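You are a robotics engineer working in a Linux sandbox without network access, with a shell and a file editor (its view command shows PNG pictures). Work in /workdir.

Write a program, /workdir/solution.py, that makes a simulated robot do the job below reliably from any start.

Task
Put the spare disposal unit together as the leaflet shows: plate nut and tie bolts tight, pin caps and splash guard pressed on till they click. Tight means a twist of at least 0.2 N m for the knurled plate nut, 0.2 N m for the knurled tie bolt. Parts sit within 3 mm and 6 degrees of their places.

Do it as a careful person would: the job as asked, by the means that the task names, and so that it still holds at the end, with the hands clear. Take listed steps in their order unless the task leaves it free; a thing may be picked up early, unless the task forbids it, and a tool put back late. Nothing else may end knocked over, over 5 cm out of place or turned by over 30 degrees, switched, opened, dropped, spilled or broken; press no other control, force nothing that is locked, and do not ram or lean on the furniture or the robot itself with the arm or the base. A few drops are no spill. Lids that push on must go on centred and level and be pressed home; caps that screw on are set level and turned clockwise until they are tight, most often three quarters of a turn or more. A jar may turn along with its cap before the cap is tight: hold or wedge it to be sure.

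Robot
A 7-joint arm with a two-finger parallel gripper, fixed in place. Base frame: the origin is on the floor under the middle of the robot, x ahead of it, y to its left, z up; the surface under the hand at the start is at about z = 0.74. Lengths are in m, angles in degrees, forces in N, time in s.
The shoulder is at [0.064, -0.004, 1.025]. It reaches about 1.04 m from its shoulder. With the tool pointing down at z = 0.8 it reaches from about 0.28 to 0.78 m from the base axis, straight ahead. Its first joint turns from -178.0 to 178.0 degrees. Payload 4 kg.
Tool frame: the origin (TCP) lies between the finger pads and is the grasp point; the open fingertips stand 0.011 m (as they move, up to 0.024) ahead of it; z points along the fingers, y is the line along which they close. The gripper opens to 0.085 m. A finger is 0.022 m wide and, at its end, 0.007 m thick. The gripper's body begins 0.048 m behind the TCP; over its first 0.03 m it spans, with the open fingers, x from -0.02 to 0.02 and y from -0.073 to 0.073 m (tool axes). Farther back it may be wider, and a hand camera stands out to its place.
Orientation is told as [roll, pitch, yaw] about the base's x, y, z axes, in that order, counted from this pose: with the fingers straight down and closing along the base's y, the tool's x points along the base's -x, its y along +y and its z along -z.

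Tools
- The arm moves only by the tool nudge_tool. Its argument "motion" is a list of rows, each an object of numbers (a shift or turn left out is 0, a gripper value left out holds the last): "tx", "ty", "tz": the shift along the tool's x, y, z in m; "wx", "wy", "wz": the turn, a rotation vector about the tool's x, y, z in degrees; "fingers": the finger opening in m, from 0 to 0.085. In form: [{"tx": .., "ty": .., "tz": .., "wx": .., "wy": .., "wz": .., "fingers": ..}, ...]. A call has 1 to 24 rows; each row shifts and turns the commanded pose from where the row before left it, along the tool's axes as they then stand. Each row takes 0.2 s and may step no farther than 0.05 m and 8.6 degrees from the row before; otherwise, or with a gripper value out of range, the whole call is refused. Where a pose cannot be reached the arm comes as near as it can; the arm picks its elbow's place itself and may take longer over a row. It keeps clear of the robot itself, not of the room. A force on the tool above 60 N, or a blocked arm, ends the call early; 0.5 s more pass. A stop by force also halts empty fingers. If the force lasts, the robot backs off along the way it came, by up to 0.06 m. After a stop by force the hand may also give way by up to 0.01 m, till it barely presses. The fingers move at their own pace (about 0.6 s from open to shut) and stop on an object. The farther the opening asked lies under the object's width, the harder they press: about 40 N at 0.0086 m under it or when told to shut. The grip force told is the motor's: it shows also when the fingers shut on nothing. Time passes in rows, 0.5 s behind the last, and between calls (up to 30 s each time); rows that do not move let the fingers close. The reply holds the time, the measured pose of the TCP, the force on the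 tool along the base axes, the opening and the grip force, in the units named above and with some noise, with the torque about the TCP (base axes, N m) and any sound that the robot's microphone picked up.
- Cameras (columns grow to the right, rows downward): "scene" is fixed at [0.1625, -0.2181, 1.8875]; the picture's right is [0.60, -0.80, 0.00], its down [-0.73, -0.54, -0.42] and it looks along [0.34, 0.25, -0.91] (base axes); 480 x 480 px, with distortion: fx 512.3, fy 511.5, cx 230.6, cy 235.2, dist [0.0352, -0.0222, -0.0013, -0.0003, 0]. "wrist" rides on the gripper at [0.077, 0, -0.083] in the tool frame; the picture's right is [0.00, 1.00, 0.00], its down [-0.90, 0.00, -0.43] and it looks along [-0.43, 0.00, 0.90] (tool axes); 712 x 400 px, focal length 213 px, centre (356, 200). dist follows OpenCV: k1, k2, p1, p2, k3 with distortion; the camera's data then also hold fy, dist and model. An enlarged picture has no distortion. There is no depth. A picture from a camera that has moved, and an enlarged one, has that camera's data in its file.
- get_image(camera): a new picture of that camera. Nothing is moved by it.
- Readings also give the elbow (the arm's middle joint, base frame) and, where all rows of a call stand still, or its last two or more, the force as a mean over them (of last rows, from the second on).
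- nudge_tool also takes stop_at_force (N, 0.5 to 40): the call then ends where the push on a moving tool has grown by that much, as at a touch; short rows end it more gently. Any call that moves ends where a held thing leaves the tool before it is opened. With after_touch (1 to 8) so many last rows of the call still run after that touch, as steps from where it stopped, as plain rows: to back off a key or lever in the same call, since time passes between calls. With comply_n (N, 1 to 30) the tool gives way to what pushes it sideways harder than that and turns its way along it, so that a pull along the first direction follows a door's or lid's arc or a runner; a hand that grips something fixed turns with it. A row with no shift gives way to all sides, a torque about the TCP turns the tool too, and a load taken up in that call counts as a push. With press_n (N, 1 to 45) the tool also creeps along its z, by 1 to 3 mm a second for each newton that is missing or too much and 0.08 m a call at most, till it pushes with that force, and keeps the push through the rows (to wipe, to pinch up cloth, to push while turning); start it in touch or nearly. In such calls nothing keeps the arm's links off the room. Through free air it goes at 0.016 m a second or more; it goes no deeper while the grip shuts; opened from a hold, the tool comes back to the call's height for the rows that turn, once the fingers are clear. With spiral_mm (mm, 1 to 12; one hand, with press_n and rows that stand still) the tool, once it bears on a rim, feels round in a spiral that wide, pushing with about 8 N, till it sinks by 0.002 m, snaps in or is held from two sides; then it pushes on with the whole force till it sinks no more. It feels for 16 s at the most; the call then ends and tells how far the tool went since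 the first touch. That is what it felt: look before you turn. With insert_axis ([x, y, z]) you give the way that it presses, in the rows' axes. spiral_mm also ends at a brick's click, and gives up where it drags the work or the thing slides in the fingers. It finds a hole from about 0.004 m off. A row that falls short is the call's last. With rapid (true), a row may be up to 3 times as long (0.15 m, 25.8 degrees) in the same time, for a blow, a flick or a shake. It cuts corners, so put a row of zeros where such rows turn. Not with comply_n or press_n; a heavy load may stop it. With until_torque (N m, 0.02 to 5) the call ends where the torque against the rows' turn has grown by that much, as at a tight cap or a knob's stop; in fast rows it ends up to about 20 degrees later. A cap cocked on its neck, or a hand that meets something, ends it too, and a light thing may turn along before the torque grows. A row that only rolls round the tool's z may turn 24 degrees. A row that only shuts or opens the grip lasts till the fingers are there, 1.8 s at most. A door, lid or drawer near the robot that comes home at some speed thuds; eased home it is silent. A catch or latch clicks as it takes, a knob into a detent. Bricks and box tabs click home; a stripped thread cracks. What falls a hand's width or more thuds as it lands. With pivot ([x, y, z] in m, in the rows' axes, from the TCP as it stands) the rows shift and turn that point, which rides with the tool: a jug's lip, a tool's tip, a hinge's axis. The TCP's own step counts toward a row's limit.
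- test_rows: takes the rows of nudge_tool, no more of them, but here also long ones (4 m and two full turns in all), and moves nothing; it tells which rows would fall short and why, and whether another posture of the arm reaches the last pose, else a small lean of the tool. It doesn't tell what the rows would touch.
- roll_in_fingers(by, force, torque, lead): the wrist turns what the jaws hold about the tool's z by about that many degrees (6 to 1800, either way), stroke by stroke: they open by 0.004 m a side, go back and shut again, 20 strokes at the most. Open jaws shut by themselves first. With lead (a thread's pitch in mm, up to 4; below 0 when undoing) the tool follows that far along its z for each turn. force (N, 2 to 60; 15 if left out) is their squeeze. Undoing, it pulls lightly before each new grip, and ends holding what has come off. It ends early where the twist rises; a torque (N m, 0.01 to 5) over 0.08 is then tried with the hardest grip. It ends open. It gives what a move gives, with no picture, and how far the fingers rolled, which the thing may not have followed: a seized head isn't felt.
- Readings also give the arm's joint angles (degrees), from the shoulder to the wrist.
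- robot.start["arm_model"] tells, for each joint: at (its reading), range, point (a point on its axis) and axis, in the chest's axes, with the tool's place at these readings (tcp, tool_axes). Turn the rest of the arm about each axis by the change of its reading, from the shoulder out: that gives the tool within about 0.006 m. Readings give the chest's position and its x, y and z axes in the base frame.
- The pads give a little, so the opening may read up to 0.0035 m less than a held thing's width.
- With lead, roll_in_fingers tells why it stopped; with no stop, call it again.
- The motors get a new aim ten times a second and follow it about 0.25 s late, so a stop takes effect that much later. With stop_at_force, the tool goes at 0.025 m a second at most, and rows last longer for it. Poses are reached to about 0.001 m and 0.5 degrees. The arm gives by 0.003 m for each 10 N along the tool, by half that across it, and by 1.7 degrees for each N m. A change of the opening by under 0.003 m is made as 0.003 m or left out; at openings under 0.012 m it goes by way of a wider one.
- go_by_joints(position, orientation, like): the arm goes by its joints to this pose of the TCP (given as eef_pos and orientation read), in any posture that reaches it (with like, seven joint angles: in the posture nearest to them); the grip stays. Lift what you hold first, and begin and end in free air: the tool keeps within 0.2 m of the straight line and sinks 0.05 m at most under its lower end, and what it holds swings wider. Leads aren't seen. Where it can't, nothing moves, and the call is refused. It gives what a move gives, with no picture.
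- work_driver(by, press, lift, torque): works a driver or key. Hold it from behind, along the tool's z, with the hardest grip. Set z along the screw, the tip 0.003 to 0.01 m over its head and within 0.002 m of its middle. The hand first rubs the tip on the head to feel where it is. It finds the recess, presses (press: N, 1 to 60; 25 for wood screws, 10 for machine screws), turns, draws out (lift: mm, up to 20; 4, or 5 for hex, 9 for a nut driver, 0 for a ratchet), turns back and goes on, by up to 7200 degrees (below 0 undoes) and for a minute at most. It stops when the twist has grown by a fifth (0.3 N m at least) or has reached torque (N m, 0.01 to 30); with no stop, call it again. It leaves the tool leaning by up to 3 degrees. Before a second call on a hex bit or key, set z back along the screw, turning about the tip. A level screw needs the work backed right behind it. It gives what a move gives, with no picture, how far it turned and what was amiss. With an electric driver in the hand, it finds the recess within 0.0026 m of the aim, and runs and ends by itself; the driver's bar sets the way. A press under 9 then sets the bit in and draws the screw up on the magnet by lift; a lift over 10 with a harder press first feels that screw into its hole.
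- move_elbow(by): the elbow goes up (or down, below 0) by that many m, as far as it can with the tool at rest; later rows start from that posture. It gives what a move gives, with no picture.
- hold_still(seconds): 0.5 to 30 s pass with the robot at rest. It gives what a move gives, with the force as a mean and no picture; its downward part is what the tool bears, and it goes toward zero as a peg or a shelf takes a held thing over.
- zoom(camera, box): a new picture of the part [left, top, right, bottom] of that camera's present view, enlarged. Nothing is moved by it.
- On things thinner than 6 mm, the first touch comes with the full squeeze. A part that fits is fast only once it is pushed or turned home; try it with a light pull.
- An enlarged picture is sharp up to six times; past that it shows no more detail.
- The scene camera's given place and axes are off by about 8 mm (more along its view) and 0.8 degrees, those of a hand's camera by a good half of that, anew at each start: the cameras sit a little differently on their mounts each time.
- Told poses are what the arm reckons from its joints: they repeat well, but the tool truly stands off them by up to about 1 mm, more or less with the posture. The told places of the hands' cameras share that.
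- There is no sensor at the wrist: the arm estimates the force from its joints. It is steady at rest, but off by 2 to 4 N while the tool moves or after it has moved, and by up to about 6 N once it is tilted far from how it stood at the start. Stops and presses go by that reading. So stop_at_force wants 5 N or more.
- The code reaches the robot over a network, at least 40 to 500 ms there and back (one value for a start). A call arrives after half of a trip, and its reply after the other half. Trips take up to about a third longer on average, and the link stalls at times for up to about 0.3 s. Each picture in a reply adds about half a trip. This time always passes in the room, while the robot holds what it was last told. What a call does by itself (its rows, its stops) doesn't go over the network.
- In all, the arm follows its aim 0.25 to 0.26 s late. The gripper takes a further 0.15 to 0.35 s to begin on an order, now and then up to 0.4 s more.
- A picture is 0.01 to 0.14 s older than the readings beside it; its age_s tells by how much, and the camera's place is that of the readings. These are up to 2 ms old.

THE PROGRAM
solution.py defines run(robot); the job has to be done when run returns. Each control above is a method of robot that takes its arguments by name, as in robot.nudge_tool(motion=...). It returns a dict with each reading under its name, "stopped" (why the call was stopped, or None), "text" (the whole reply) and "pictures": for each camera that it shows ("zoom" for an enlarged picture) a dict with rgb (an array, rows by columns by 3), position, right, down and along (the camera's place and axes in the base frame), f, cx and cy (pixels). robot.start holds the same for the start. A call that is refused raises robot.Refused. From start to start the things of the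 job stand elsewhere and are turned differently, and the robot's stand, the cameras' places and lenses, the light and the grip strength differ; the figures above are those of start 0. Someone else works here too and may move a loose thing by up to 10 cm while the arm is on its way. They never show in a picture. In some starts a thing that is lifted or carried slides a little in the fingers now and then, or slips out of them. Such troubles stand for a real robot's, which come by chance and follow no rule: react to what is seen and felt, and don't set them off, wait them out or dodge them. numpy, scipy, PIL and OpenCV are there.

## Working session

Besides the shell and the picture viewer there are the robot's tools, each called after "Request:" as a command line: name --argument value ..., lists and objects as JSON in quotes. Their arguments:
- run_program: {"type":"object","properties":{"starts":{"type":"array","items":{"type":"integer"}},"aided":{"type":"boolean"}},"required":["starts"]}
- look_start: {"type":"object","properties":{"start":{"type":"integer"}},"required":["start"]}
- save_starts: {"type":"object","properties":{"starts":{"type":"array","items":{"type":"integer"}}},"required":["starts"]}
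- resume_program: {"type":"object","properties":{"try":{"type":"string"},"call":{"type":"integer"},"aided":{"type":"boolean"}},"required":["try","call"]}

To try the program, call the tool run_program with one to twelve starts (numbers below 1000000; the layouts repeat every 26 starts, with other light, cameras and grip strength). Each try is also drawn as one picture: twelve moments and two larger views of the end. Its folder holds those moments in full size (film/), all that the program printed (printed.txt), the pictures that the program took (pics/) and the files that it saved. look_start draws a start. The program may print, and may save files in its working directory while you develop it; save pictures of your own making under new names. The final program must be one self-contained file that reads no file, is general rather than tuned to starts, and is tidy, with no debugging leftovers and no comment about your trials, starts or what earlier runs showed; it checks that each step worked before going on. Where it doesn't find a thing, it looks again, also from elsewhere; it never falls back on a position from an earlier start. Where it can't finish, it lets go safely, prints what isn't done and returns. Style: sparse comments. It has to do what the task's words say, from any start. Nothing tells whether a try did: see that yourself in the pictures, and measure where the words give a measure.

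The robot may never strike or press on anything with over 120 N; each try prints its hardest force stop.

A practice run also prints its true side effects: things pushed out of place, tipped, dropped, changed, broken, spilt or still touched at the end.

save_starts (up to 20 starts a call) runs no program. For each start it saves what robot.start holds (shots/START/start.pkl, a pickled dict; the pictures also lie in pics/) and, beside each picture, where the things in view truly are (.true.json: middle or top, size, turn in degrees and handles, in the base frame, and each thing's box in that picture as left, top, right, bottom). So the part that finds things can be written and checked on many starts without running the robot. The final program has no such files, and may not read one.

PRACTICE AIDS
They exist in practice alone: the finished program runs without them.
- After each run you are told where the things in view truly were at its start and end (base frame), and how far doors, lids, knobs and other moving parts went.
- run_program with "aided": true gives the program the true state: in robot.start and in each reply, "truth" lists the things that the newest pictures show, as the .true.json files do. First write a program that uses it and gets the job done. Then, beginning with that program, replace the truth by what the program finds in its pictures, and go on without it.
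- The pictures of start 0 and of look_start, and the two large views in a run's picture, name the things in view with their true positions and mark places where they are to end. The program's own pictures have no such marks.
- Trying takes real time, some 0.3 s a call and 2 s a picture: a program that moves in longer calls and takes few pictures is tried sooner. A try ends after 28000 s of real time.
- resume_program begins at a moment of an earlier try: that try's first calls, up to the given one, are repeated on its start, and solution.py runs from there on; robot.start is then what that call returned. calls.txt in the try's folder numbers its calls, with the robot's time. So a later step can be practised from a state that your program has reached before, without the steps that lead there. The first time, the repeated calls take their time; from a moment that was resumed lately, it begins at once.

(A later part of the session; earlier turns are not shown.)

Request:
run_program --starts '[141,142,143,144,145,146,147,148,149,150,151,152]'

```text
start 141: the program ran to its end; ended at 1967 s after 589 calls; force stops 0; side effects: none; picture: runs/040_start141/film.png
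truly, at the start (base frame, m): shaft seal middle [0.665, 0.24, 0.744], turned 138.0 degrees; turning plate middle [0.533, 0.288, 0.751], turned 90.0 degrees; swivel lug middle [0.494, -0.062, 0.745], turned -108.0 degrees; swivel lug middle [0.634, 0.296, 0.745], turned 66.0 degrees; slotted ring middle [0.458, 0.464, 0.757], turned -133.0 degrees; green gasket middle [0.643, 0.422, 0.755], turned -96.0 degrees; black hopper middle [0.796, -0.027, 0.783], turned -20.0 degrees; mounting ring middle [0.482, -0.331, 0.744], turned -78.0 degrees; knurled plate nut middle [0.672, 0.164, 0.75], turned 48.0 degrees; splash guard middle [0.718, -0.242, 0.748], turned -38.0 degrees; red pin cap middle [0.47, 0.207, 0.745], turned 168.0 degrees; red pin cap middle [0.433, 0.356, 0.745], turned 165.0 degrees; knurled tie bolt middle [0.399, 0.248, 0.748], turned 124.0 degrees; knurled tie bolt middle [0.384, -0.307, 0.748], turned 4.0 degrees; knurled tie bolt middle [0.414, -0.197, 0.748], turned -123.0 degrees
truly, at the end (base frame, m): turning plate middle [0.575, 0.1, 0.844], turned 89.0 degrees; swivel lug middle [0.576, 0.131, 0.842], turned 89.0 degrees; slotted ring middle [0.575, 0.1, 0.842], turned -165.0 degrees; green gasket middle [0.575, 0.099, 0.848], turned -127.0 degrees; black hopper middle [0.582, 0.087, 0.894], turned 30.0 degrees; mounting ring middle [0.574, 0.1, 0.909], turned -33.0 degrees; knurled plate nut middle [0.575, 0.1, 0.859], turned 29.0 degrees; splash guard middle [0.575, 0.1, 0.934], turned -14.0 degrees; knurled tie bolt middle [0.615, 0.169, 0.88], turned -1.0 degrees; knurled tie bolt middle [0.495, 0.101, 0.88], turned -4.0 degrees; knurled tie bolt middle [0.615, 0.031, 0.88], turned 119.0 degrees; disposal unit motor middle [0.561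, 0.095, 0.802], turned -90.0 degrees; bolt block middle [0.43, -0.1, 0.76], turned -90.0 degrees; leaflet middle [0.847, 0.318, 0.873], turned -91.0 degrees
The disposal unit is put together.

start 142: the program ran to its end; ended at 2061 s after 590 calls; force stops 0; side effects: none; picture: runs/040_start142/film.png
truly, at the start (base frame, m): shaft seal middle [0.371, -0.054, 0.744], turned -93.0 degrees; turning plate middle [0.403, 0.069, 0.751], turned 177.0 degrees; swivel lug middle [0.441, 0.212, 0.745], turned -55.0 degrees; swivel lug middle [0.382, 0.328, 0.745], turned -110.0 degrees; slotted ring middle [0.465, 0.453, 0.757], turned -79.0 degrees; green gasket middle [0.62, 0.342, 0.755], turned -82.0 degrees; black hopper middle [0.576, -0.092, 0.783], turned -179.0 degrees; mounting ring middle [0.434, -0.292, 0.744], turned -98.0 degrees; knurled plate nut middle [0.498, 0.339, 0.75], turned 117.0 degrees; splash guard middle [0.781, -0.249, 0.748], turned 2.0 degrees; red pin cap middle [0.682, 0.181, 0.745], turned -76.0 degrees; red pin cap middle [0.597, 0.516, 0.745], turned 64.0 degrees; knurled tie bolt middle [0.553, -0.251, 0.748], turned -8.0 degrees; knurled tie bolt middle [0.428, -0.307, 0.752], turned 135.0 degrees; knurled tie bolt middle [0.749, -0.042, 0.748], turned 177.0 degrees; bolt block middle [0.43, -0.1, 0.76], turned -90.0 degrees
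truly, at the end (base frame, m): turning plate middle [0.575, 0.1, 0.844], turned 90.0 degrees; swivel lug middle [0.574, 0.069, 0.842], turned -91.0 degrees; slotted ring middle [0.574, 0.101, 0.842], turned -120.0 degrees; green gasket middle [0.575, 0.101, 0.848], turned -109.0 degrees; black hopper middle [0.582, 0.113, 0.894], turned 150.0 degrees; mounting ring middle [0.575, 0.1, 0.909], turned -40.0 degrees; knurled plate nut middle [0.575, 0.101, 0.859], turned 68.0 degrees; splash guard middle [0.575, 0.1, 0.934], turned 47.0 degrees; red pin cap middle [0.575, 0.069, 0.853], turned -128.0 degrees; knurled tie bolt middle [0.614, 0.17, 0.88], turned -9.0 degrees; knurled tie bolt middle [0.495, 0.1, 0.88], turned 93.0 degrees; knurled tie bolt middle [0.615, 0.031, 0.88], turned 158.0 degrees; disposal unit motor middle [0.561, 0.095, 0.802], turned -90.0 degrees; bolt block middle [0.43, -0.1, 0.76], turned -90.0 degrees; ring rest middle [0.619, 0.341, 0.746], turned -82.0 degrees; leaflet middle [0.836, 0.358, 0.873], turned -90.0 degrees
The disposal unit is put together.

start 143: the program ran to its end; ended at 1720 s after 511 calls; force stops 0; side effects: none; picture: runs/040_start143/film.png
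truly, at the start (base frame, m): shaft seal middle [0.346, 0.298, 0.744], turned -126.0 degrees; turning plate middle [0.482, 0.303, 0.751], turned 81.0 degrees; swivel lug middle [0.546, 0.397, 0.745], turned -72.0 degrees; swivel lug middle [0.393, 0.351, 0.745], turned -91.0 degrees; slotted ring middle [0.407, 0.116, 0.757], turned -174.0 degrees; green gasket middle [0.653, 0.362, 0.755], turned -85.0 degrees; black hopper middle [0.74, -0.253, 0.783], turned 86.0 degrees; mounting ring middle [0.45, -0.379, 0.744], turned 70.0 degrees; knurled plate nut middle [0.515, 0.169, 0.75], turned -110.0 degrees; splash guard middle [0.637, -0.41, 0.748], turned 85.0 degrees; red pin cap middle [0.575, 0.216, 0.745], turned -45.0 degrees; red pin cap middle [0.419, 0.477, 0.745], turned -5.0 degrees; knurled tie bolt middle [0.516, -0.11, 0.748], turned 128.0 degrees; knurled tie bolt middle [0.7, 0.03, 0.748], turned 162.0 degrees; knurled tie bolt middle [0.376, -0.198, 0.748], turned -154.0 degrees; bolt block middle [0.43, -0.15, 0.76], turned -90.0 degrees
truly, at the end (base frame, m): turning plate middle [0.575, 0.05, 0.844], turned 90.0 degrees; swivel lug middle [0.574, 0.081, 0.842], turned -90.0 degrees; slotted ring middle [0.575, 0.05, 0.842], turned 165.0 degrees; green gasket middle [0.575, 0.05, 0.848], turned -118.0 degrees; black hopper middle [0.582, 0.063, 0.894], turned 149.0 degrees; mounting ring middle [0.575, 0.051, 0.909], turned 99.0 degrees; knurled plate nut middle [0.575, 0.05, 0.859], turned -146.0 degrees; splash guard middle [0.575, 0.05, 0.934], turned 120.0 degrees; red pin cap middle [0.575, 0.081, 0.853], turned -59.0 degrees; knurled tie bolt middle [0.615, 0.119, 0.88], turned -9.0 degrees; knurled tie bolt middle [0.615, -0.019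, 0.88], turned 146.0 degrees; knurled tie bolt middle [0.495, 0.05, 0.88], turned 117.0 degrees; disposal unit motor middle [0.561, 0.045, 0.802], turned -90.0 degrees; bolt block middle [0.43, -0.15, 0.76], turned -90.0 degrees
The disposal unit is put together.

start 144: the program ran to its end; ended at 1917 s after 506 calls; force stops 0; side effects: none; picture: runs/040_start144/film.png
truly, at the start (base frame, m): shaft seal middle [0.264, 0.336, 0.744], turned 141.0 degrees; turning plate middle [0.2, 0.455, 0.751], turned -106.0 degrees; swivel lug middle [0.473, 0.239, 0.745], turned -123.0 degrees; swivel lug middle [0.002, 0.67, 0.745], turned -81.0 degrees; slotted ring middle [0.104, 0.593, 0.757], turned -51.0 degrees; green gasket middle [0.284, 0.626, 0.755], turned -30.0 degrees; black hopper middle [0.672, 0.369, 0.783], turned 22.0 degrees; mounting ring middle [0.589, 0.026, 0.744], turned -27.0 degrees; knurled plate nut middle [0.164, 0.356, 0.75], turned -86.0 degrees; splash guard middle [0.743, 0.093, 0.748], turned -152.0 degrees; red pin cap middle [-0.043, 0.571, 0.745], turned 26.0 degrees; red pin cap middle [0.085, 0.483, 0.745], turned 143.0 degrees; knurled tie bolt middle [0.492, 0.491, 0.748], turned 64.0 degrees; knurled tie bolt middle [0.588, 0.159, 0.748], turned -127.0 degrees; knurled tie bolt middle [0.527, 0.084, 0.748], turned 122.0 degrees; bolt block middle [0.445, 0.163, 0.76], turned -45.0 degrees
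truly, at the end (base frame, m): turning plate middle [0.406, 0.407, 0.844], turned -47.0 degrees; slotted ring middle [0.406, 0.406, 0.842], turned -75.0 degrees; green gasket middle [0.407, 0.407, 0.848], turned -52.0 degrees; black hopper middle [0.421, 0.403, 0.894], turned 75.0 degrees; mounting ring middle [0.407, 0.406, 0.909], turned 19.0 degrees; knurled plate nut middle [0.406, 0.407, 0.859], turned -133.0 degrees; splash guard middle [0.407, 0.407, 0.934], turned -105.0 degrees; knurled tie bolt middle [0.483, 0.386, 0.88], turned 103.0 degrees; knurled tie bolt middle [0.386, 0.484, 0.88], turned 35.0 degrees; knurled tie bolt middle [0.349, 0.35, 0.88], turned -120.0 degrees; disposal unit motor middle [0.4, 0.394, 0.802], turned -45.0 degrees; bolt block middle [0.445, 0.163, 0.76], turned -45.0 degrees; ring rest middle [0.287, 0.624, 0.746], turned -27.0 degrees; leaflet middle [0.404, 0.786, 0.873], turned -45.0 degrees
The disposal unit is put together.

start 145: the program ran to its end; ended at 1801 s after 525 calls; force stops 0; side effects: none; picture: runs/040_start145/film.png
truly, at the start (base frame, m): shaft seal middle [0.441, 0.06, 0.744], turned 96.0 degrees; turning plate middle [0.468, 0.254, 0.751], turned -88.0 degrees; swivel lug middle [0.454, -0.03, 0.745], turned -55.0 degrees; swivel lug middle [0.441, 0.179, 0.745], turned -69.0 degrees; slotted ring middle [0.576, 0.521, 0.757], turned 123.0 degrees; green gasket middle [0.622, 0.334, 0.755], turned -90.0 degrees; black hopper middle [0.751, -0.175, 0.783], turned -63.0 degrees; mounting ring middle [0.427, -0.419, 0.744], turned 34.0 degrees; knurled plate nut middle [0.626, 0.205, 0.75], turned -16.0 degrees; splash guard middle [0.721, -0.37, 0.748], turned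 0.0 degrees; red pin cap middle [0.692, 0.051, 0.745], turned 63.0 degrees; red pin cap middle [0.507, 0.381, 0.745], turned 12.0 degrees; knurled tie bolt middle [0.385, -0.021, 0.748], turned 44.0 degrees; knurled tie bolt middle [0.37, 0.205, 0.748], turned -14.0 degrees; knurled tie bolt middle [0.52, -0.106, 0.748], turned -8.0 degrees; bolt block middle [0.43, -0.15, 0.76], turned -90.0 degrees
truly, at the end (base frame, m): turning plate middle [0.575, 0.05, 0.844], turned -90.0 degrees; swivel lug middle [0.575, 0.019, 0.842], turned -89.0 degrees; slotted ring middle [0.576, 0.05, 0.842], turned 90.0 degrees; green gasket middle [0.576, 0.05, 0.848], turned -134.0 degrees; black hopper middle [0.56, 0.049, 0.894], turned -90.0 degrees; mounting ring middle [0.574, 0.048, 0.909], turned 94.0 degrees; knurled plate nut middle [0.574, 0.05, 0.859], turned -50.0 degrees; splash guard middle [0.575, 0.049, 0.934], turned 32.0 degrees; red pin cap middle [0.575, 0.019, 0.853], turned 21.0 degrees; knurled tie bolt middle [0.494, 0.049, 0.88], turned 142.0 degrees; knurled tie bolt middle [0.614, 0.12, 0.88], turned 26.0 degrees; knurled tie bolt middle [0.615, -0.019, 0.88], turned 83.0 degrees; disposal unit motor middle [0.561, 0.045, 0.802], turned -89.0 degrees; bolt block middle [0.43, -0.15, 0.76], turned -90.0 degrees; ring rest middle [0.622, 0.333, 0.746], turned -90.0 degrees; leaflet middle [0.842, 0.32, 0.873], turned -90.0 degrees
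The disposal unit is put together.

start 146: the program ran to its end; ended at 1685 s after 527 calls; force stops 0; side effects: none; picture: runs/040_start146/film.png
truly, at the start (base frame, m): shaft seal middle [0.765, 0.021, 0.744], turned 33.0 degrees; turning plate middle [0.502, 0.25, 0.751], turned -89.0 degrees; swivel lug middle [0.425, 0.011, 0.745], turned -103.0 degrees; swivel lug middle [0.426, 0.208, 0.745], turned 41.0 degrees; slotted ring middle [0.48, 0.411, 0.757], turned 160.0 degrees; green gasket middle [0.663, 0.3, 0.755], turned -98.0 degrees; black hopper middle [0.792, -0.151, 0.783], turned -110.0 degrees; mounting ring middle [0.442, -0.365, 0.744], turned 94.0 degrees; knurled plate nut middle [0.533, -0.113, 0.75], turned 58.0 degrees; splash guard middle [0.649, -0.363, 0.748], turned -69.0 degrees; red pin cap middle [0.433, 0.08, 0.745], turned -138.0 degrees; red pin cap middle [0.404, 0.28, 0.745], turned -5.0 degrees; knurled tie bolt middle [0.367, -0.181, 0.748], turned -173.0 degrees; knurled tie bolt middle [0.498, -0.185, 0.748], turned 112.0 degrees; knurled tie bolt middle [0.612, -0.2, 0.748], turned -126.0 degrees; bolt block middle [0.43, -0.15, 0.76], turned -90.0 degrees
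truly, at the end (base frame, m): turning plate middle [0.575, 0.05, 0.844], turned -93.0 degrees; slotted ring middle [0.575, 0.05, 0.842], turned 120.0 degrees; green gasket middle [0.575, 0.05, 0.848], turned -113.0 degrees; black hopper middle [0.56, 0.05, 0.894], turned -90.0 degrees; mounting ring middle [0.576, 0.05, 0.909], turned 139.0 degrees; knurled plate nut middle [0.575, 0.05, 0.859], turned 55.0 degrees; splash guard middle [0.575, 0.05, 0.934], turned -15.0 degrees; knurled tie bolt middle [0.495, 0.05, 0.88], turned 129.0 degrees; knurled tie bolt middle [0.615, 0.119, 0.88], turned -53.0 degrees; knurled tie bolt middle [0.615, -0.019, 0.88], turned 167.0 degrees; disposal unit motor middle [0.561, 0.045, 0.802], turned -90.0 degrees; bolt block middle [0.43, -0.15, 0.76], turned -90.0 degrees; ring rest middle [0.664, 0.3, 0.746], turned -98.0 degrees
The disposal unit is put together.

start 147: the program ran to its end; ended at 1914 s after 574 calls; force stops 0; side effects: none; picture: runs/040_start147/film.png
truly, at the start (base frame, m): shaft seal middle [0.715, 0.018, 0.744], turned 53.0 degrees; turning plate middle [0.559, 0.156, 0.751], turned 8.0 degrees; swivel lug middle [0.456, 0.043, 0.745], turned -83.0 degrees; swivel lug middle [0.652, 0.444, 0.745], turned -60.0 degrees; slotted ring middle [0.474, 0.404, 0.757], turned -149.0 degrees; green gasket middle [0.66, 0.29, 0.755], turned -90.0 degrees; black hopper middle [0.722, -0.237, 0.783], turned 117.0 degrees; mounting ring middle [0.446, -0.43, 0.744], turned -106.0 degrees; knurled plate nut middle [0.4, 0.135, 0.75], turned -161.0 degrees; splash guard middle [0.659, -0.462, 0.748], turned -56.0 degrees; red pin cap middle [0.443, 0.192, 0.745], turned 94.0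 degrees; red pin cap middle [0.413, 0.282, 0.745], turned -137.0 degrees; knurled tie bolt middle [0.743, -0.031, 0.748], turned -28.0 degrees; knurled tie bolt middle [0.451, -0.509, 0.748], turned -52.0 degrees; knurled tie bolt middle [0.498, -0.159, 0.748], turned -20.0 degrees; disposal unit motor middle [0.562, -0.005, 0.802], turned -90.0 degrees
truly, at the end (base frame, m): turning plate middle [0.575, 0.001, 0.844], turned -95.0 degrees; swivel lug middle [0.572, -0.03, 0.842], turned -95.0 degrees; slotted ring middle [0.574, 0.001, 0.842], turned 166.0 degrees; green gasket middle [0.574, 0.002, 0.848], turned -127.0 degrees; black hopper middle [0.582, 0.013, 0.894], turned 151.0 degrees; mounting ring middle [0.574, 0.0, 0.909], turned -45.0 degrees; knurled plate nut middle [0.574, 0.001, 0.859], turned 167.0 degrees; splash guard middle [0.574, 0.0, 0.934], turned -12.0 degrees; red pin cap middle [0.572, -0.03, 0.853], turned 53.0 degrees; knurled tie bolt middle [0.613, 0.071, 0.88], turned 146.0 degrees; knurled tie bolt middle [0.494, -0.001, 0.88], turned -54.0 degrees; knurled tie bolt middle [0.615, -0.068, 0.88], turned 98.0 degrees; disposal unit motor middle [0.561, -0.004, 0.802], turned -89.0 degrees; bolt block middle [0.43, -0.2, 0.76], turned -90.0 degrees; ring rest middle [0.659, 0.289, 0.746], turned -91.0 degrees
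The disposal unit is put together.

start 148: the program ran to its end; ended at 1777 s after 498 calls; force stops 0; side effects: none; picture: runs/040_start148/film.png
truly, at the start (base frame, m): shaft seal middle [0.023, 0.618, 0.744], turned 44.0 degrees; turning plate middle [0.21, 0.427, 0.751], turned 82.0 degrees; swivel lug middle [0.404, 0.621, 0.745], turned 50.0 degrees; swivel lug middle [0.144, 0.577, 0.745], turned 96.0 degrees; slotted ring middle [0.001, 0.753, 0.757], turned -151.0 degrees; green gasket middle [0.178, 0.807, 0.755], turned -36.0 degrees; black hopper middle [0.494, 0.398, 0.783], turned 139.0 degrees; mounting ring middle [0.597, 0.187, 0.744], turned -78.0 degrees; knurled plate nut middle [0.251, 0.62, 0.75], turned 136.0 degrees; splash guard middle [0.751, 0.327, 0.748], turned 177.0 degrees; red pin cap middle [0.191, 0.603, 0.745], turned 148.0 degrees; red pin cap middle [0.072, 0.61, 0.745], turned -143.0 degrees; knurled tie bolt middle [0.474, 0.147, 0.748], turned -127.0 degrees; knurled tie bolt middle [0.535, 0.197, 0.752], turned -101.0 degrees; knurled tie bolt middle [0.314, 0.314, 0.748], turned -152.0 degrees; disposal unit motor middle [0.33, 0.535, 0.802], turned -45.0 degrees
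truly, at the end (base frame, m): turning plate middle [0.336, 0.549, 0.844], turned 134.0 degrees; swivel lug middle [0.314, 0.57, 0.842], turned 135.0 degrees; slotted ring middle [0.336, 0.549, 0.842], turned -179.0 degrees; green gasket middle [0.335, 0.549, 0.848], turned -52.0 degrees; black hopper middle [0.332, 0.563, 0.894], turned -165.0 degrees; mounting ring middle [0.336, 0.548, 0.909], turned -33.0 degrees; knurled plate nut middle [0.336, 0.549, 0.859], turned 104.0 degrees; splash guard middle [0.336, 0.548, 0.934], turned -145.0 degrees; knurled tie bolt middle [0.279, 0.492, 0.88], turned -145.0 degrees; knurled tie bolt middle [0.315, 0.626, 0.88], turned -60.0 degrees; knurled tie bolt middle [0.413, 0.528, 0.88], turned 165.0 degrees; disposal unit motor middle [0.33, 0.536, 0.802], turned -45.0 degrees; bolt block middle [0.389, 0.318, 0.76], turned -42.0 degrees; leaflet middle [0.345, 0.918, 0.873], turned -47.0 degrees; ring rest middle [0.178, 0.807, 0.746], turned -36.0 degrees
The disposal unit is put together.

start 149: the program ran to its end; ended at 1898 s after 578 calls; force stops 0; side effects: none; picture: runs/040_start149/film.png
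truly, at the start (base frame, m): shaft seal middle [0.273, 0.402, 0.744], turned -50.0 degrees; turning plate middle [0.316, 0.494, 0.751], turned -88.0 degrees; swivel lug middle [0.301, 0.661, 0.745], turned 86.0 degrees; swivel lug middle [0.518, 0.418, 0.745], turned 1.0 degrees; slotted ring middle [0.333, 0.796, 0.757], turned 113.0 degrees; green gasket middle [0.503, 0.63, 0.755], turned -93.0 degrees; black hopper middle [0.588, 0.115, 0.783], turned -9.0 degrees; mounting ring middle [0.346, -0.056, 0.744], turned 111.0 degrees; knurled plate nut middle [0.575, 0.283, 0.75], turned -109.0 degrees; splash guard middle [0.517, -0.07, 0.748], turned 170.0 degrees; red pin cap middle [0.234, 0.691, 0.745], turned -36.0 degrees; red pin cap middle [0.366, 0.643, 0.745], turned -102.0 degrees; knurled tie bolt middle [0.353, 0.144, 0.748], turned 150.0 degrees; knurled tie bolt middle [0.421, 0.464, 0.748], turned -100.0 degrees; knurled tie bolt middle [0.236, -0.019, 0.748], turned -17.0 degrees; disposal unit motor middle [0.411, 0.345, 0.802], turned -90.0 degrees
truly, at the end (base frame, m): turning plate middle [0.425, 0.351, 0.844], turned -91.0 degrees; slotted ring middle [0.426, 0.349, 0.842], turned 90.0 degrees; green gasket middle [0.426, 0.349, 0.848], turned -110.0 degrees; black hopper middle [0.433, 0.337, 0.894], turned 30.0 degrees; mounting ring middle [0.425, 0.35, 0.909], turned 120.0 degrees; knurled plate nut middle [0.425, 0.35, 0.859], turned -110.0 degrees; splash guard middle [0.425, 0.35, 0.934], turned -150.0 degrees; knurled tie bolt middle [0.465, 0.42, 0.88], turned -170.0 degrees; knurled tie bolt middle [0.465, 0.281, 0.88], turned 91.0 degrees; knurled tie bolt middle [0.345, 0.35, 0.88], turned 25.0 degrees; disposal unit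 motor middle [0.412, 0.345, 0.802], turned -90.0 degrees; bolt block middle [0.28, 0.15, 0.76], turned -90.0 degrees; ring rest middle [0.503, 0.63, 0.746], turned -94.0 degrees; leaflet middle [0.686, 0.628, 0.873], turned -89.0 degrees
The disposal unit is put together.

start 150: the program ran to its end; ended at 2211 s after 677 calls; force stops 0; side effects: none; picture: runs/040_start150/film.png
truly, at the start (base frame, m): shaft seal middle [0.411, 0.574, 0.744], turned 119.0 degrees; turning plate middle [0.375, 0.294, 0.751], turned -3.0 degrees; swivel lug middle [0.388, 0.193, 0.745], turned -18.0 degrees; swivel lug middle [0.403, 0.144, 0.745], turned 179.0 degrees; slotted ring middle [0.467, 0.464, 0.757], turned -94.0 degrees; green gasket middle [0.61, 0.39, 0.755], turned -90.0 degrees; black hopper middle [0.53, -0.116, 0.783], turned -171.0 degrees; mounting ring middle [0.401, -0.316, 0.744], turned -89.0 degrees; knurled plate nut middle [0.703, 0.001, 0.75], turned -60.0 degrees; splash guard middle [0.577, -0.361, 0.748], turned 36.0 degrees; red pin cap middle [0.327, 0.431, 0.745], turned 160.0 degrees; red pin cap middle [0.457, 0.335, 0.745], turned -163.0 degrees; knurled tie bolt middle [0.474, 0.246, 0.748], turned 163.0 degrees; knurled tie bolt middle [0.36, 0.061, 0.748], turned -18.0 degrees; knurled tie bolt middle [0.741, -0.288, 0.748], turned 140.0 degrees; disposal unit motor middle [0.511, 0.095, 0.802], turned -90.0 degrees
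truly, at the end (base frame, m): turning plate middle [0.525, 0.1, 0.844], turned -93.0 degrees; swivel lug middle [0.527, 0.131, 0.842], turned -94.0 degrees; slotted ring middle [0.525, 0.1, 0.842], turned -136.0 degrees; green gasket middle [0.525, 0.099, 0.848], turned -120.0 degrees; black hopper middle [0.509, 0.101, 0.894], turned -91.0 degrees; mounting ring middle [0.524, 0.1, 0.909], turned -45.0 degrees; knurled plate nut middle [0.525, 0.1, 0.859], turned -63.0 degrees; splash guard middle [0.524, 0.1, 0.934], turned 75.0 degrees; red pin cap middle [0.527, 0.131, 0.853], turned 110.0 degrees; knurled tie bolt middle [0.564, 0.03, 0.88], turned 134.0 degrees; knurled tie bolt middle [0.566, 0.169, 0.88], turned 27.0 degrees; knurled tie bolt middle [0.445, 0.101, 0.88], turned 126.0 degrees; disposal unit motor middle [0.511, 0.095, 0.802], turned -91.0 degrees; bolt block middle [0.38, -0.1, 0.76], turned -90.0 degrees; leaflet middle [0.785, 0.316, 0.873], turned -90.0 degrees; ring rest middle [0.609, 0.39, 0.746], turned -90.0 degrees
The disposal unit is put together.

start 151: the program ran to its end; ended at 1732 s after 499 calls; force stops 0; side effects: none; picture: runs/040_start151/film.png
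truly, at the start (base frame, m): shaft seal middle [0.374, 0.303, 0.744], turned -93.0 degrees; turning plate middle [0.409, 0.081, 0.751], turned -13.0 degrees; swivel lug middle [0.479, 0.374, 0.745], turned -18.0 degrees; swivel lug middle [0.572, 0.259, 0.745], turned 164.0 degrees; slotted ring middle [0.504, 0.491, 0.757], turned 170.0 degrees; green gasket middle [0.654, 0.427, 0.755], turned -78.0 degrees; black hopper middle [0.632, -0.102, 0.783], turned -87.0 degrees; mounting ring middle [0.459, -0.309, 0.744], turned -62.0 degrees; knurled plate nut middle [0.739, 0.103, 0.75], turned -80.0 degrees; splash guard middle [0.759, -0.283, 0.748], turned -176.0 degrees; red pin cap middle [0.717, 0.162, 0.745], turned -103.0 degrees; red pin cap middle [0.632, 0.305, 0.745], turned -64.0 degrees; knurled tie bolt middle [0.443, -0.204, 0.748], turned -83.0 degrees; knurled tie bolt middle [0.494, -0.182, 0.748], turned -177.0 degrees; knurled tie bolt middle [0.49, -0.077, 0.748], turned 51.0 degrees; disposal unit motor middle [0.561, 0.095, 0.802], turned -90.0 degrees
truly, at the end (base frame, m): turning plate middle [0.574, 0.101, 0.844], turned -91.0 degrees; swivel lug middle [0.575, 0.132, 0.842], turned -91.0 degrees; slotted ring middle [0.575, 0.101, 0.842], turned 135.0 degrees; green gasket middle [0.575, 0.101, 0.848], turned -111.0 degrees; black hopper middle [0.56, 0.101, 0.894], turned -90.0 degrees; mounting ring middle [0.576, 0.102, 0.909], turned -17.0 degrees; knurled plate nut middle [0.575, 0.101, 0.859], turned -100.0 degrees; splash guard middle [0.575, 0.101, 0.934], turned -150.0 degrees; red pin cap middle [0.575, 0.132, 0.853], turned -73.0 degrees; knurled tie bolt middle [0.614, 0.17, 0.88], turned 15.0 degrees; knurled tie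 bolt middle [0.495, 0.1, 0.88], turned 131.0 degrees; knurled tie bolt middle [0.615, 0.031, 0.88], turned 122.0 degrees; disposal unit motor middle [0.561, 0.095, 0.802], turned -90.0 degrees; bolt block middle [0.43, -0.098, 0.76], turned -90.0 degrees
The disposal unit is put together.

start 152: the program ran to its end; ended at 1800 s after 510 calls; force stops 0; side effects: none; picture: runs/040_start152/film.png
truly, at the start (base frame, m): shaft seal middle [0.437, -0.004, 0.744], turned -5.0 degrees; turning plate middle [0.472, 0.22, 0.751], turned -11.0 degrees; swivel lug middle [0.444, 0.432, 0.745], turned 157.0 degrees; swivel lug middle [0.385, 0.105, 0.745], turned 110.0 degrees; slotted ring middle [0.422, 0.34, 0.757], turned -89.0 degrees; green gasket middle [0.623, 0.208, 0.755], turned -74.0 degrees; black hopper middle [0.668, -0.214, 0.783], turned 110.0 degrees; mounting ring middle [0.432, -0.399, 0.744], turned -78.0 degrees; knurled plate nut middle [0.533, 0.347, 0.75], turned -36.0 degrees; splash guard middle [0.682, -0.406, 0.748], turned -172.0 degrees; red pin cap middle [0.453, 0.118, 0.745], turned -95.0 degrees; red pin cap middle [0.379, 0.034, 0.745], turned -164.0 degrees; knurled tie bolt middle [0.439, -0.383, 0.753], turned -159.0 degrees; knurled tie bolt middle [0.486, -0.29, 0.748], turned 127.0 degrees; knurled tie bolt middle [0.454, -0.494, 0.748], turned 110.0 degrees; disposal unit motor middle [0.562, -0.005, 0.802], turned -90.0 degrees
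truly, at the end (base frame, m): turning plate middle [0.575, 0.0, 0.844], turned -92.0 degrees; swivel lug middle [0.576, 0.031, 0.842], turned 89.0 degrees; slotted ring middle [0.575, 0.0, 0.842], turned -136.0 degrees; green gasket middle [0.575, 0.0, 0.848], turned -69.0 degrees; black hopper middle [0.583, 0.014, 0.894], turned 149.0 degrees; mounting ring middle [0.576, 0.001, 0.909], turned -33.0 degrees; knurled plate nut middle [0.575, 0.0, 0.859], turned -84.0 degrees; splash guard middle [0.576, 0.001, 0.934], turned -151.0 degrees; red pin cap middle [0.576, 0.031, 0.853], turned -167.0 degrees; knurled tie bolt middle [0.615, 0.069, 0.88], turned 166.0 degrees; knurled tie bolt middle [0.614, -0.069, 0.88], turned 121.0 degrees; knurled tie bolt middle [0.495, 0.001, 0.88], turned 171.0 degrees; disposal unit motor middle [0.561, -0.005, 0.802], turned -90.0 degrees; ring rest middle [0.623, 0.211, 0.746], turned -73.0 degrees; bolt block middle [0.43, -0.203, 0.76], turned -90.0 degrees; leaflet middle [0.842, 0.27, 0.873], turned -90.0 degrees
The disposal unit is put together.
```

```bash
cd /workdir; cmp solution.py keep/solution_040.py && echo same; ls runs | grep '^040'; for d in runs/040_start*; do echo "== $d: $(wc -l < $d/calls.txt) calls"; cat $d/printed.txt | head -20; done; ls runs/040_start141 2>/dev/null | head; head -30 runs/040_start*150/calls.txt
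```

```text
same
040_start141
040_start142
040_start143
040_start144
040_start145
040_start146
040_start147
040_start148
040_start149
040_start150
040_start151
040_start152
== runs/040_start141: 589 calls
The disposal unit is put together.
== runs/040_start142: 590 calls
The disposal unit is put together.
== runs/040_start143: 511 calls
The disposal unit is put together.
== runs/040_start144: 506 calls
The disposal unit is put together.
== runs/040_start145: 525 calls
The disposal unit is put together.
== runs/040_start146: 527 calls
The disposal unit is put together.
== runs/040_start147: 574 calls
The disposal unit is put together.
== runs/040_start148: 498 calls
The disposal unit is put together.
== runs/040_start149: 576 calls
The disposal unit is put together.
== runs/040_start150: 677 calls
The disposal unit is put together.
== runs/040_start151: 499 calls
The disposal unit is put together.
== runs/040_start152: 510 calls
The disposal unit is put together.
calls.txt
film
film.png
pics
printed.txt
solution.py
1 2.6 s go_by_joints
2 5.1 s go_by_joints
3 7.7 s go_by_joints
4 8.9 s nudge_tool
5 9.1 s zoom
6 11.3 s go_by_joints
7 12.4 s nudge_tool
8 12.6 s zoom
9 14.6 s go_by_joints
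10 15.8 s nudge_tool
11 16.0 s zoom
12 18.1 s go_by_joints
13 19.2 s nudge_tool
14 19.5 s zoom
15 21.6 s go_by_joints
16 22.7 s nudge_tool
17 23.0 s zoom
18 25.1 s go_by_joints
19 26.2 s nudge_tool
20 26.4 s zoom
21 28.4 s go_by_joints
22 29.5 s nudge_tool
23 29.7 s zoom
24 40.8 s go_by_joints
25 43.4 s go_by_joints
26 44.5 s nudge_tool
27 44.7 s zoom
28 50.6 s go_by_joints
29 51.8 s nudge_tool
30 52.1 s zoom
```

```bash
cd /workdir; ls runs | tail -40; ls runs/040_start150/pics | head; ls runs/040_start150/pics | wc -l; ls runs/040_start150/film; for d in runs/040_start*; do echo "== $d"; awk '{ $1="";$2="";$3=""; print }' $d/calls.txt | sort | uniq -c | sort -rn | tr '\n' ';'; echo; tail -1 $d/calls.txt; done; ls src; wc -l src/*
```

```text
035_start103
035_start115
035_start116
035_start117
035_start118
035_start119
035_start120
035_start121
035_start122
035_start123
035_start124
035_start125
036_start126
036_start127
037_start128
037_start130
037_start131
037_start132
037_start133
037_start134
037_start135
037_start136
037_start137
037_start138
037_start139
037_start140
038_start134
039_start125
040_start141
040_start142
040_start143
040_start144
040_start145
040_start146
040_start147
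040_start148
040_start149
040_start150
040_start151
040_start152
000_scene.json
000_scene.png
000_wrist.json
000_wrist.png
006_zoom.json
006_zoom.png
010_zoom.json
010_zoom.png
013_zoom.json
013_zoom.png
288
00_0s.png
01_51s.png
02_127s.png
03_180s.png
04_263s.png
05_373s.png
06_673s.png
07_923s.png
08_1322s.png
09_1625s.png
10_1940s.png
11_2211s.png
== runs/040_start141
    356    nudge_tool;    120    zoom;     89    go_by_joints;     24    roll_in_fingers;
589 1967.2 s nudge_tool
== runs/040_start142
    316    nudge_tool;    154    zoom;     96    go_by_joints;     24    roll_in_fingers;
590 2060.9 s nudge_tool
== runs/040_start143
    307    nudge_tool;    106    zoom;     74    go_by_joints;     24    roll_in_fingers;
511 1719.4 s nudge_tool
== runs/040_start144
    304    nudge_tool;    103    zoom;     75    go_by_joints;     24    roll_in_fingers;
506 1916.2 s nudge_tool
== runs/040_start145
    310    nudge_tool;    112    zoom;     79    go_by_joints;     24    roll_in_fingers;
525 1800.8 s nudge_tool
== runs/040_start146
    319    nudge_tool;    108    zoom;     76    go_by_joints;     24    roll_in_fingers;
527 1685.2 s nudge_tool
== runs/040_start147
    348    nudge_tool;    122    zoom;     80    go_by_joints;     24    roll_in_fingers;
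574 1913.8 s nudge_tool
== runs/040_start148
    300    nudge_tool;    103    zoom;     71    go_by_joints;     24    roll_in_fingers;
498 1776.7 s nudge_tool
== runs/040_start149
    331    nudge_tool;    129    zoom;     91    go_by_joints;     25    roll_in_fingers;
576 1898.1 s nudge_tool
== runs/040_start150
    409    nudge_tool;    142    zoom;    102    go_by_joints;     24    roll_in_fingers;
677 2210.8 s nudge_tool
== runs/040_start151
    298    nudge_tool;    103    zoom;     74    go_by_joints;     24    roll_in_fingers;
499 1731.6 s nudge_tool
== runs/040_start152
    305    nudge_tool;    107    zoom;     72    go_by_joints;     26    roll_in_fingers;
510 1800.3 s nudge_tool
a_geometry.py
b_parts.py
c_fit.py
d_find.py
e_arm.py
f_bench.py
g_hand.py
h_job.py
  187 src/a_geometry.py
  177 src/b_parts.py
  222 src/c_fit.py
  293 src/d_find.py
  187 src/e_arm.py
  343 src/f_bench.py
  427 src/g_hand.py
  186 src/h_job.py
 2022 total
```

View /workdir/runs/040_start150/film.png

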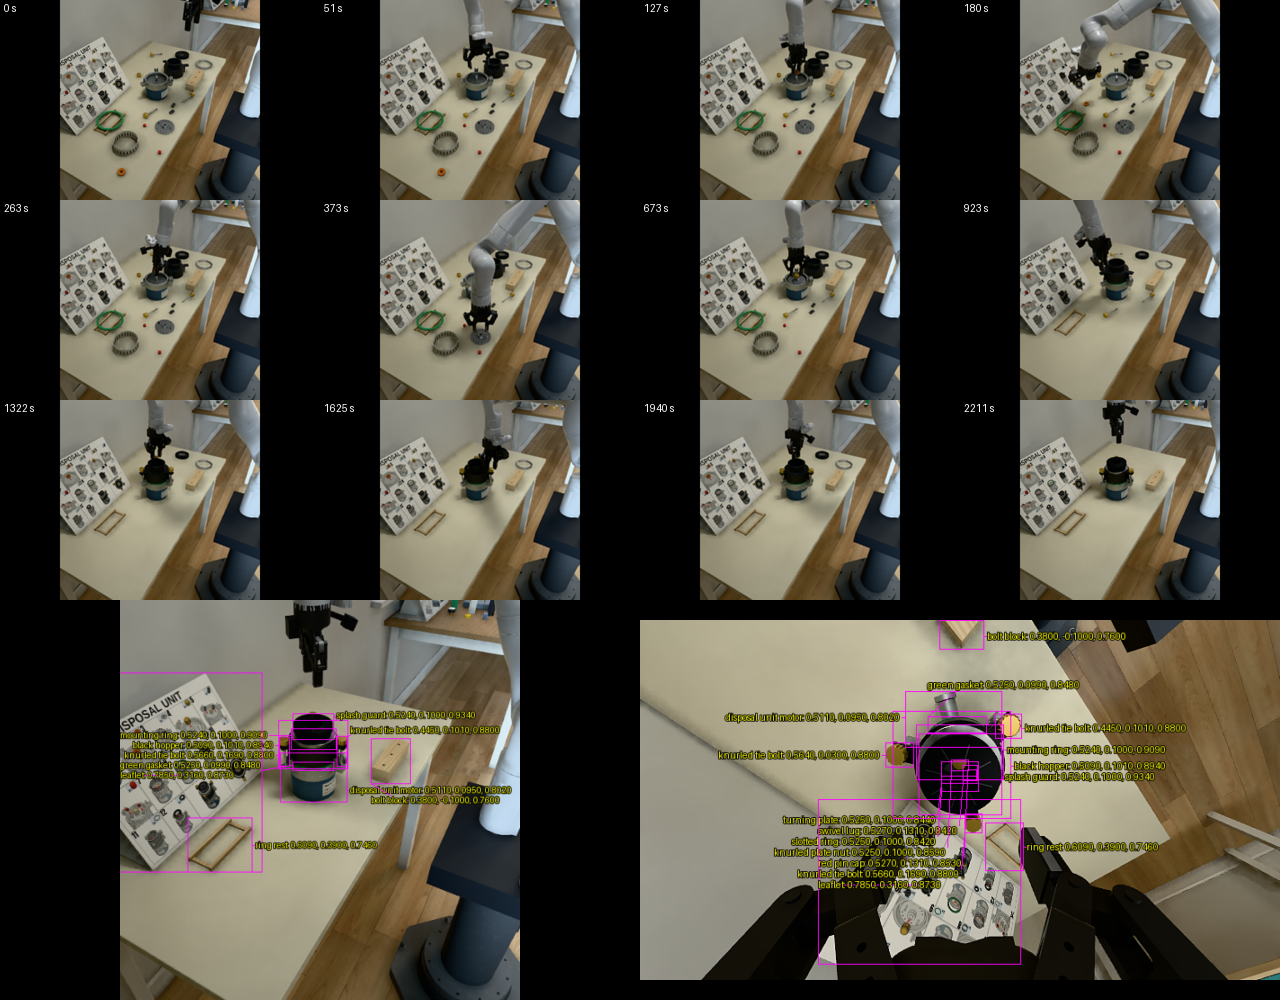

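```bash
cd /workdir; cat src/h_job.py; cat runs/040_start150/pics/006_zoom.json
```

```text
# ---------------------------------------------------------------- the job

THREAD_TURNS = 6
HARD_TWIST, TWISTS, LEAST_TWIST = 0.45, (0.32, 0.32, 0.26, 0.26), 0.25
TRIES = 14


class Job(Handler):
    def site(self, kind, place):
        part = PARTS[kind]
        return Site(self.the(part.base), (*place[:2], part.seat), part.entry, part.release)

    def occupant(self, kind, site):
        return next((t for t in self.all(kind) if t.on_unit and apart(t.T, seat_of(site)) < 25), None)

    def sits(self, thing, site, height=0.0):
        """Looks whether a part sits squarely, no more than that high over its seat."""
        self.inspect(thing, aligned(seat_of(site), thing), site.entry)
        seat = aligned(seat_of(site), thing)
        return height_over(thing, site) < height + 2.7 and gap(seat, thing.T)[1] < 4.5 and apart(seat, thing.T) < 3

    def put_on(self, thing, site):
        arm = self.arm
        if thing.kind == "bolt":
            ears = [Site(self.the("hopper"), (*hole[:2], -15), 69, site.entry + 9) for hole in HOLES]
            ear = min(ears, key=lambda e: apart(seat_of(e), seat_of(site)))
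            self.fetch(thing, ear._replace(release=site.release))
            self.insert(ear)
        else:
            self.fetch(thing, site)
        self.insert(site)
        if thing.kind == "cap":
            start = arm.aim
            self.push(thing, raised(start, -22), 1.5, 28)
            arm.move(raised(start, arm.tool[2, 3] - start[2, 3]), 6)
        thing.on_unit = True
        self.release()
        return thing

    def push(self, thing, goal, stride, force):
        clicks = self.arm.clicks
        self.arm.feel(self.arm.line(goal, stride), force)
        thing.fast = thing.kind in CLICKING and self.arm.clicks > clicks

    def press(self, thing, seat, force):
        """Pushes a part down with the fingertips, on its high side if it is a ring."""
        part, arm = PARTS[thing.kind], self.arm
        radius, opening = part.push
        top = part.grips[0].top + finger_tip(opening)
        rise = max(0, thing.T[2, 3] - seat[2, 3]) + 15
        poses = [seat @ pose(polar(radius, side, top), rotz(side + flip) @ DOWN)
                 for side in ((90,) if thing.kind == "lug" else range(0, 360, 15)) for flip in (-90, 90)]
        goal = self.easiest(poses, rise, opening, thing, lambda T: (T[:2, 3] - seat[:2, 3]) @ thing.T[:2, 2])
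        self.travel(raised(goal, rise), opening)
        self.push(thing, raised(goal, -0.7 * force), 2, force)
        # Fingers that the push has splayed spring back, which stops a move as a lost load would.
        with contextlib.suppress(Trouble):
            arm.move(raised(goal, 8), 10)
        arm.move(raised(goal, rise), 10)
        self.lift(20)

    def installed(self, thing, site):
        if thing.fast:
            thing.T = aligned(seat_of(site), thing)
            return True
        return self.sits(thing, site, site.release if thing.kind in PITCH else 0) and thing.kind not in CLICKING

    def install(self, kind, place):
        part, site = PARTS[kind], self.site(kind, place)
        thing = self.occupant(kind, site) or self.put_on(self.loose(kind, seat_of(site)), site)
        forces = [32, 38, 40] if kind in CLICKING else [10, 15] if part.push else []
        while not self.installed(thing, site):
            if not forces or apart(thing.T, seat_of(site)) > 4:
                thing.on_unit = False
                raise Trouble("it does not sit in its place")
            self.press(thing, aligned(seat_of(site), thing), forces.pop(0))

    def reach_head(self, kind, place):
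        """Brings the open fingers over the knurled head of a nut or a bolt."""
        arm, grip, site = self.arm, PARTS[kind].grips[0], self.site(kind, place)
        if not self.occupant(kind, site):
            self.install(kind, place)
        thing = self.occupant(kind, site)
        thing.T = raised(seat_of(site), height_over(thing, site))
        goal = self.easiest(takes(thing, grip, [0]), 18, grip.width + 12, thing, lambda T: abs(arm.joints(T)[6]) / 100)
        self.travel(raised(goal, 18), grip.width + 10)
        self.grasp = inv(goal) @ thing.T
        return thing, site

    def turn_head(self, thing, site, by, twist):
        """Tells how far the fingers rolled, and the twist that stopped them, if any."""
        arm, pitch, width = self.arm, PITCH[thing.kind], PARTS[thing.kind].grips[0].width
        if arm.opening < width + 6:
            arm.grip(width + 10)
        if abs(rise := (thing.T @ inv(self.grasp))[2, 3] - arm.aim[2, 3]) > 1.5:
            arm.lower(raised(arm.aim, rise), 5)
        reply = arm.call("roll_in_fingers", by=by, torque=twist, lead=pitch)
        arm.aim, rolled, stopped = arm.tool, reply.get("fingers rolled", 0.0), reply["stopped"] or ""
        thing.T = raised(thing.T, -np.clip(height_over(thing, site), 0, pitch * rolled / 360))
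        if "torque asked for" not in stopped:
            twist = max(map(float, re.findall(r"([\d.]+) N m", stopped)), default=0.0)
        return rolled, twist

    def leave_head(self, thing, site):
        self.arm.grip(PARTS[thing.kind].grips[0].width + 12)
        self.lift(35)
        if not self.sits(thing, site):
            # Where the thread has not taken, the part is put in anew.
            thing.on_unit = thing.fast or height_over(thing, site) < site.release - 1
            raise Trouble("it did not screw down")

    def screw_in(self, kind, place):
        """Turns a part till just short of its seat; bolts that all stand so draw the hopper down level."""
        thing, site = self.reach_head(kind, place)
        turns = height_over(thing, site) / PITCH[kind]
        left = 360 * (THREAD_TURNS if turns > 0.7 * THREAD_TURNS else turns - 1) - 12
        while left > 6:
            rolled, twist = self.turn_head(thing, site, min(left, 1800), HARD_TWIST)
            left = 0 if twist or rolled < 6 else left - rolled
        self.leave_head(thing, site)

    def tighten(self, kind, place):
        thing, site = self.reach_head(kind, place)
        self.turn_head(thing, site, 180, HARD_TWIST)
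        tight = any(self.turn_head(thing, site, 540, twist)[1] >= LEAST_TWIST for twist in TWISTS)
        thing.fast = thing.fast or tight
        self.leave_head(thing, site)
        if not tight:
            raise Trouble("it did not come tight")

    def carry_out(self, action, kind, place):
        for attempt in range(TRIES):
            try:
                if attempt:
                    self.recover()
                    if apart(self.mishaps[-1], self.the("motor").T) < 120:
                        self.relocate()
                return action(self, kind, place)
            except Trouble as trouble:
                self.mishaps.append(self.arm.tool)
                if attempt == TRIES - 1 or isinstance(trouble, Hopeless):
                    raise

    def withdraw(self):
        for _ in range(2):
            with contextlib.suppress(Trouble):
                if self.held:
                    self.recover()
        with contextlib.suppress(Trouble):
            if self.held:
                self.arm.lower(raised(self.arm.aim, TABLE - self.arm.aim[2, 3]), 5)
                self.release()
            self.lift(max(0, TABLE + 330 - self.arm.aim[2, 3]))


AXIS = [np.zeros(3)]
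PINS = [polar(PIN_RADIUS, side) for side in (0, 180)]
HOLES = [polar(EAR_RADIUS, ear) for ear in EARS]
LEAFLET = [
    (Job.install, "seal", AXIS),
    (Job.install, "plate", AXIS),
    (Job.install, "nut", AXIS), (Job.screw_in, "nut", AXIS), (Job.tighten, "nut", AXIS),
    (Job.install, "lug", PINS),
    (Job.install, "cap", PINS),
    (Job.install, "ring", AXIS),
    (Job.install, "gasket", AXIS),
    (Job.install, "hopper", AXIS),
    (Job.install, "bolt", HOLES), (Job.screw_in, "bolt", HOLES), (Job.tighten, "bolt", HOLES + HOLES[:2]),
    (Job.install, "mount", AXIS),
    (Job.install, "guard", AXIS),
]
STEPS = [(action, kind, place) for action, kind, places in LEAFLET for place in places]


def run(robot):
    job, left = Job(robot), list(STEPS)
    try:
        job.survey()
        while left:
            job.carry_out(*left[0])
            left.pop(0)
        print("The disposal unit is put together.")
    except Trouble as trouble:
        undone = dict.fromkeys("%s the %s" % (action.__name__, PARTS[kind].name) for action, kind, _ in left)
        print("Stopped, as %s. Not done: %s." % (trouble, ", ".join(undone).replace("_", " ")))
    job.withdraw()
{"position": [0.1835, 0.4588, 1.169], "right": [0.2618, 0.9651, 0.004], "down": [0.9297, -0.2533, 0.2675], "along": [0.2592, -0.0663, -0.9636], "f": 408.4, "cx": 356.0, "cy": 310.0, "age_s": 0.023}
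```

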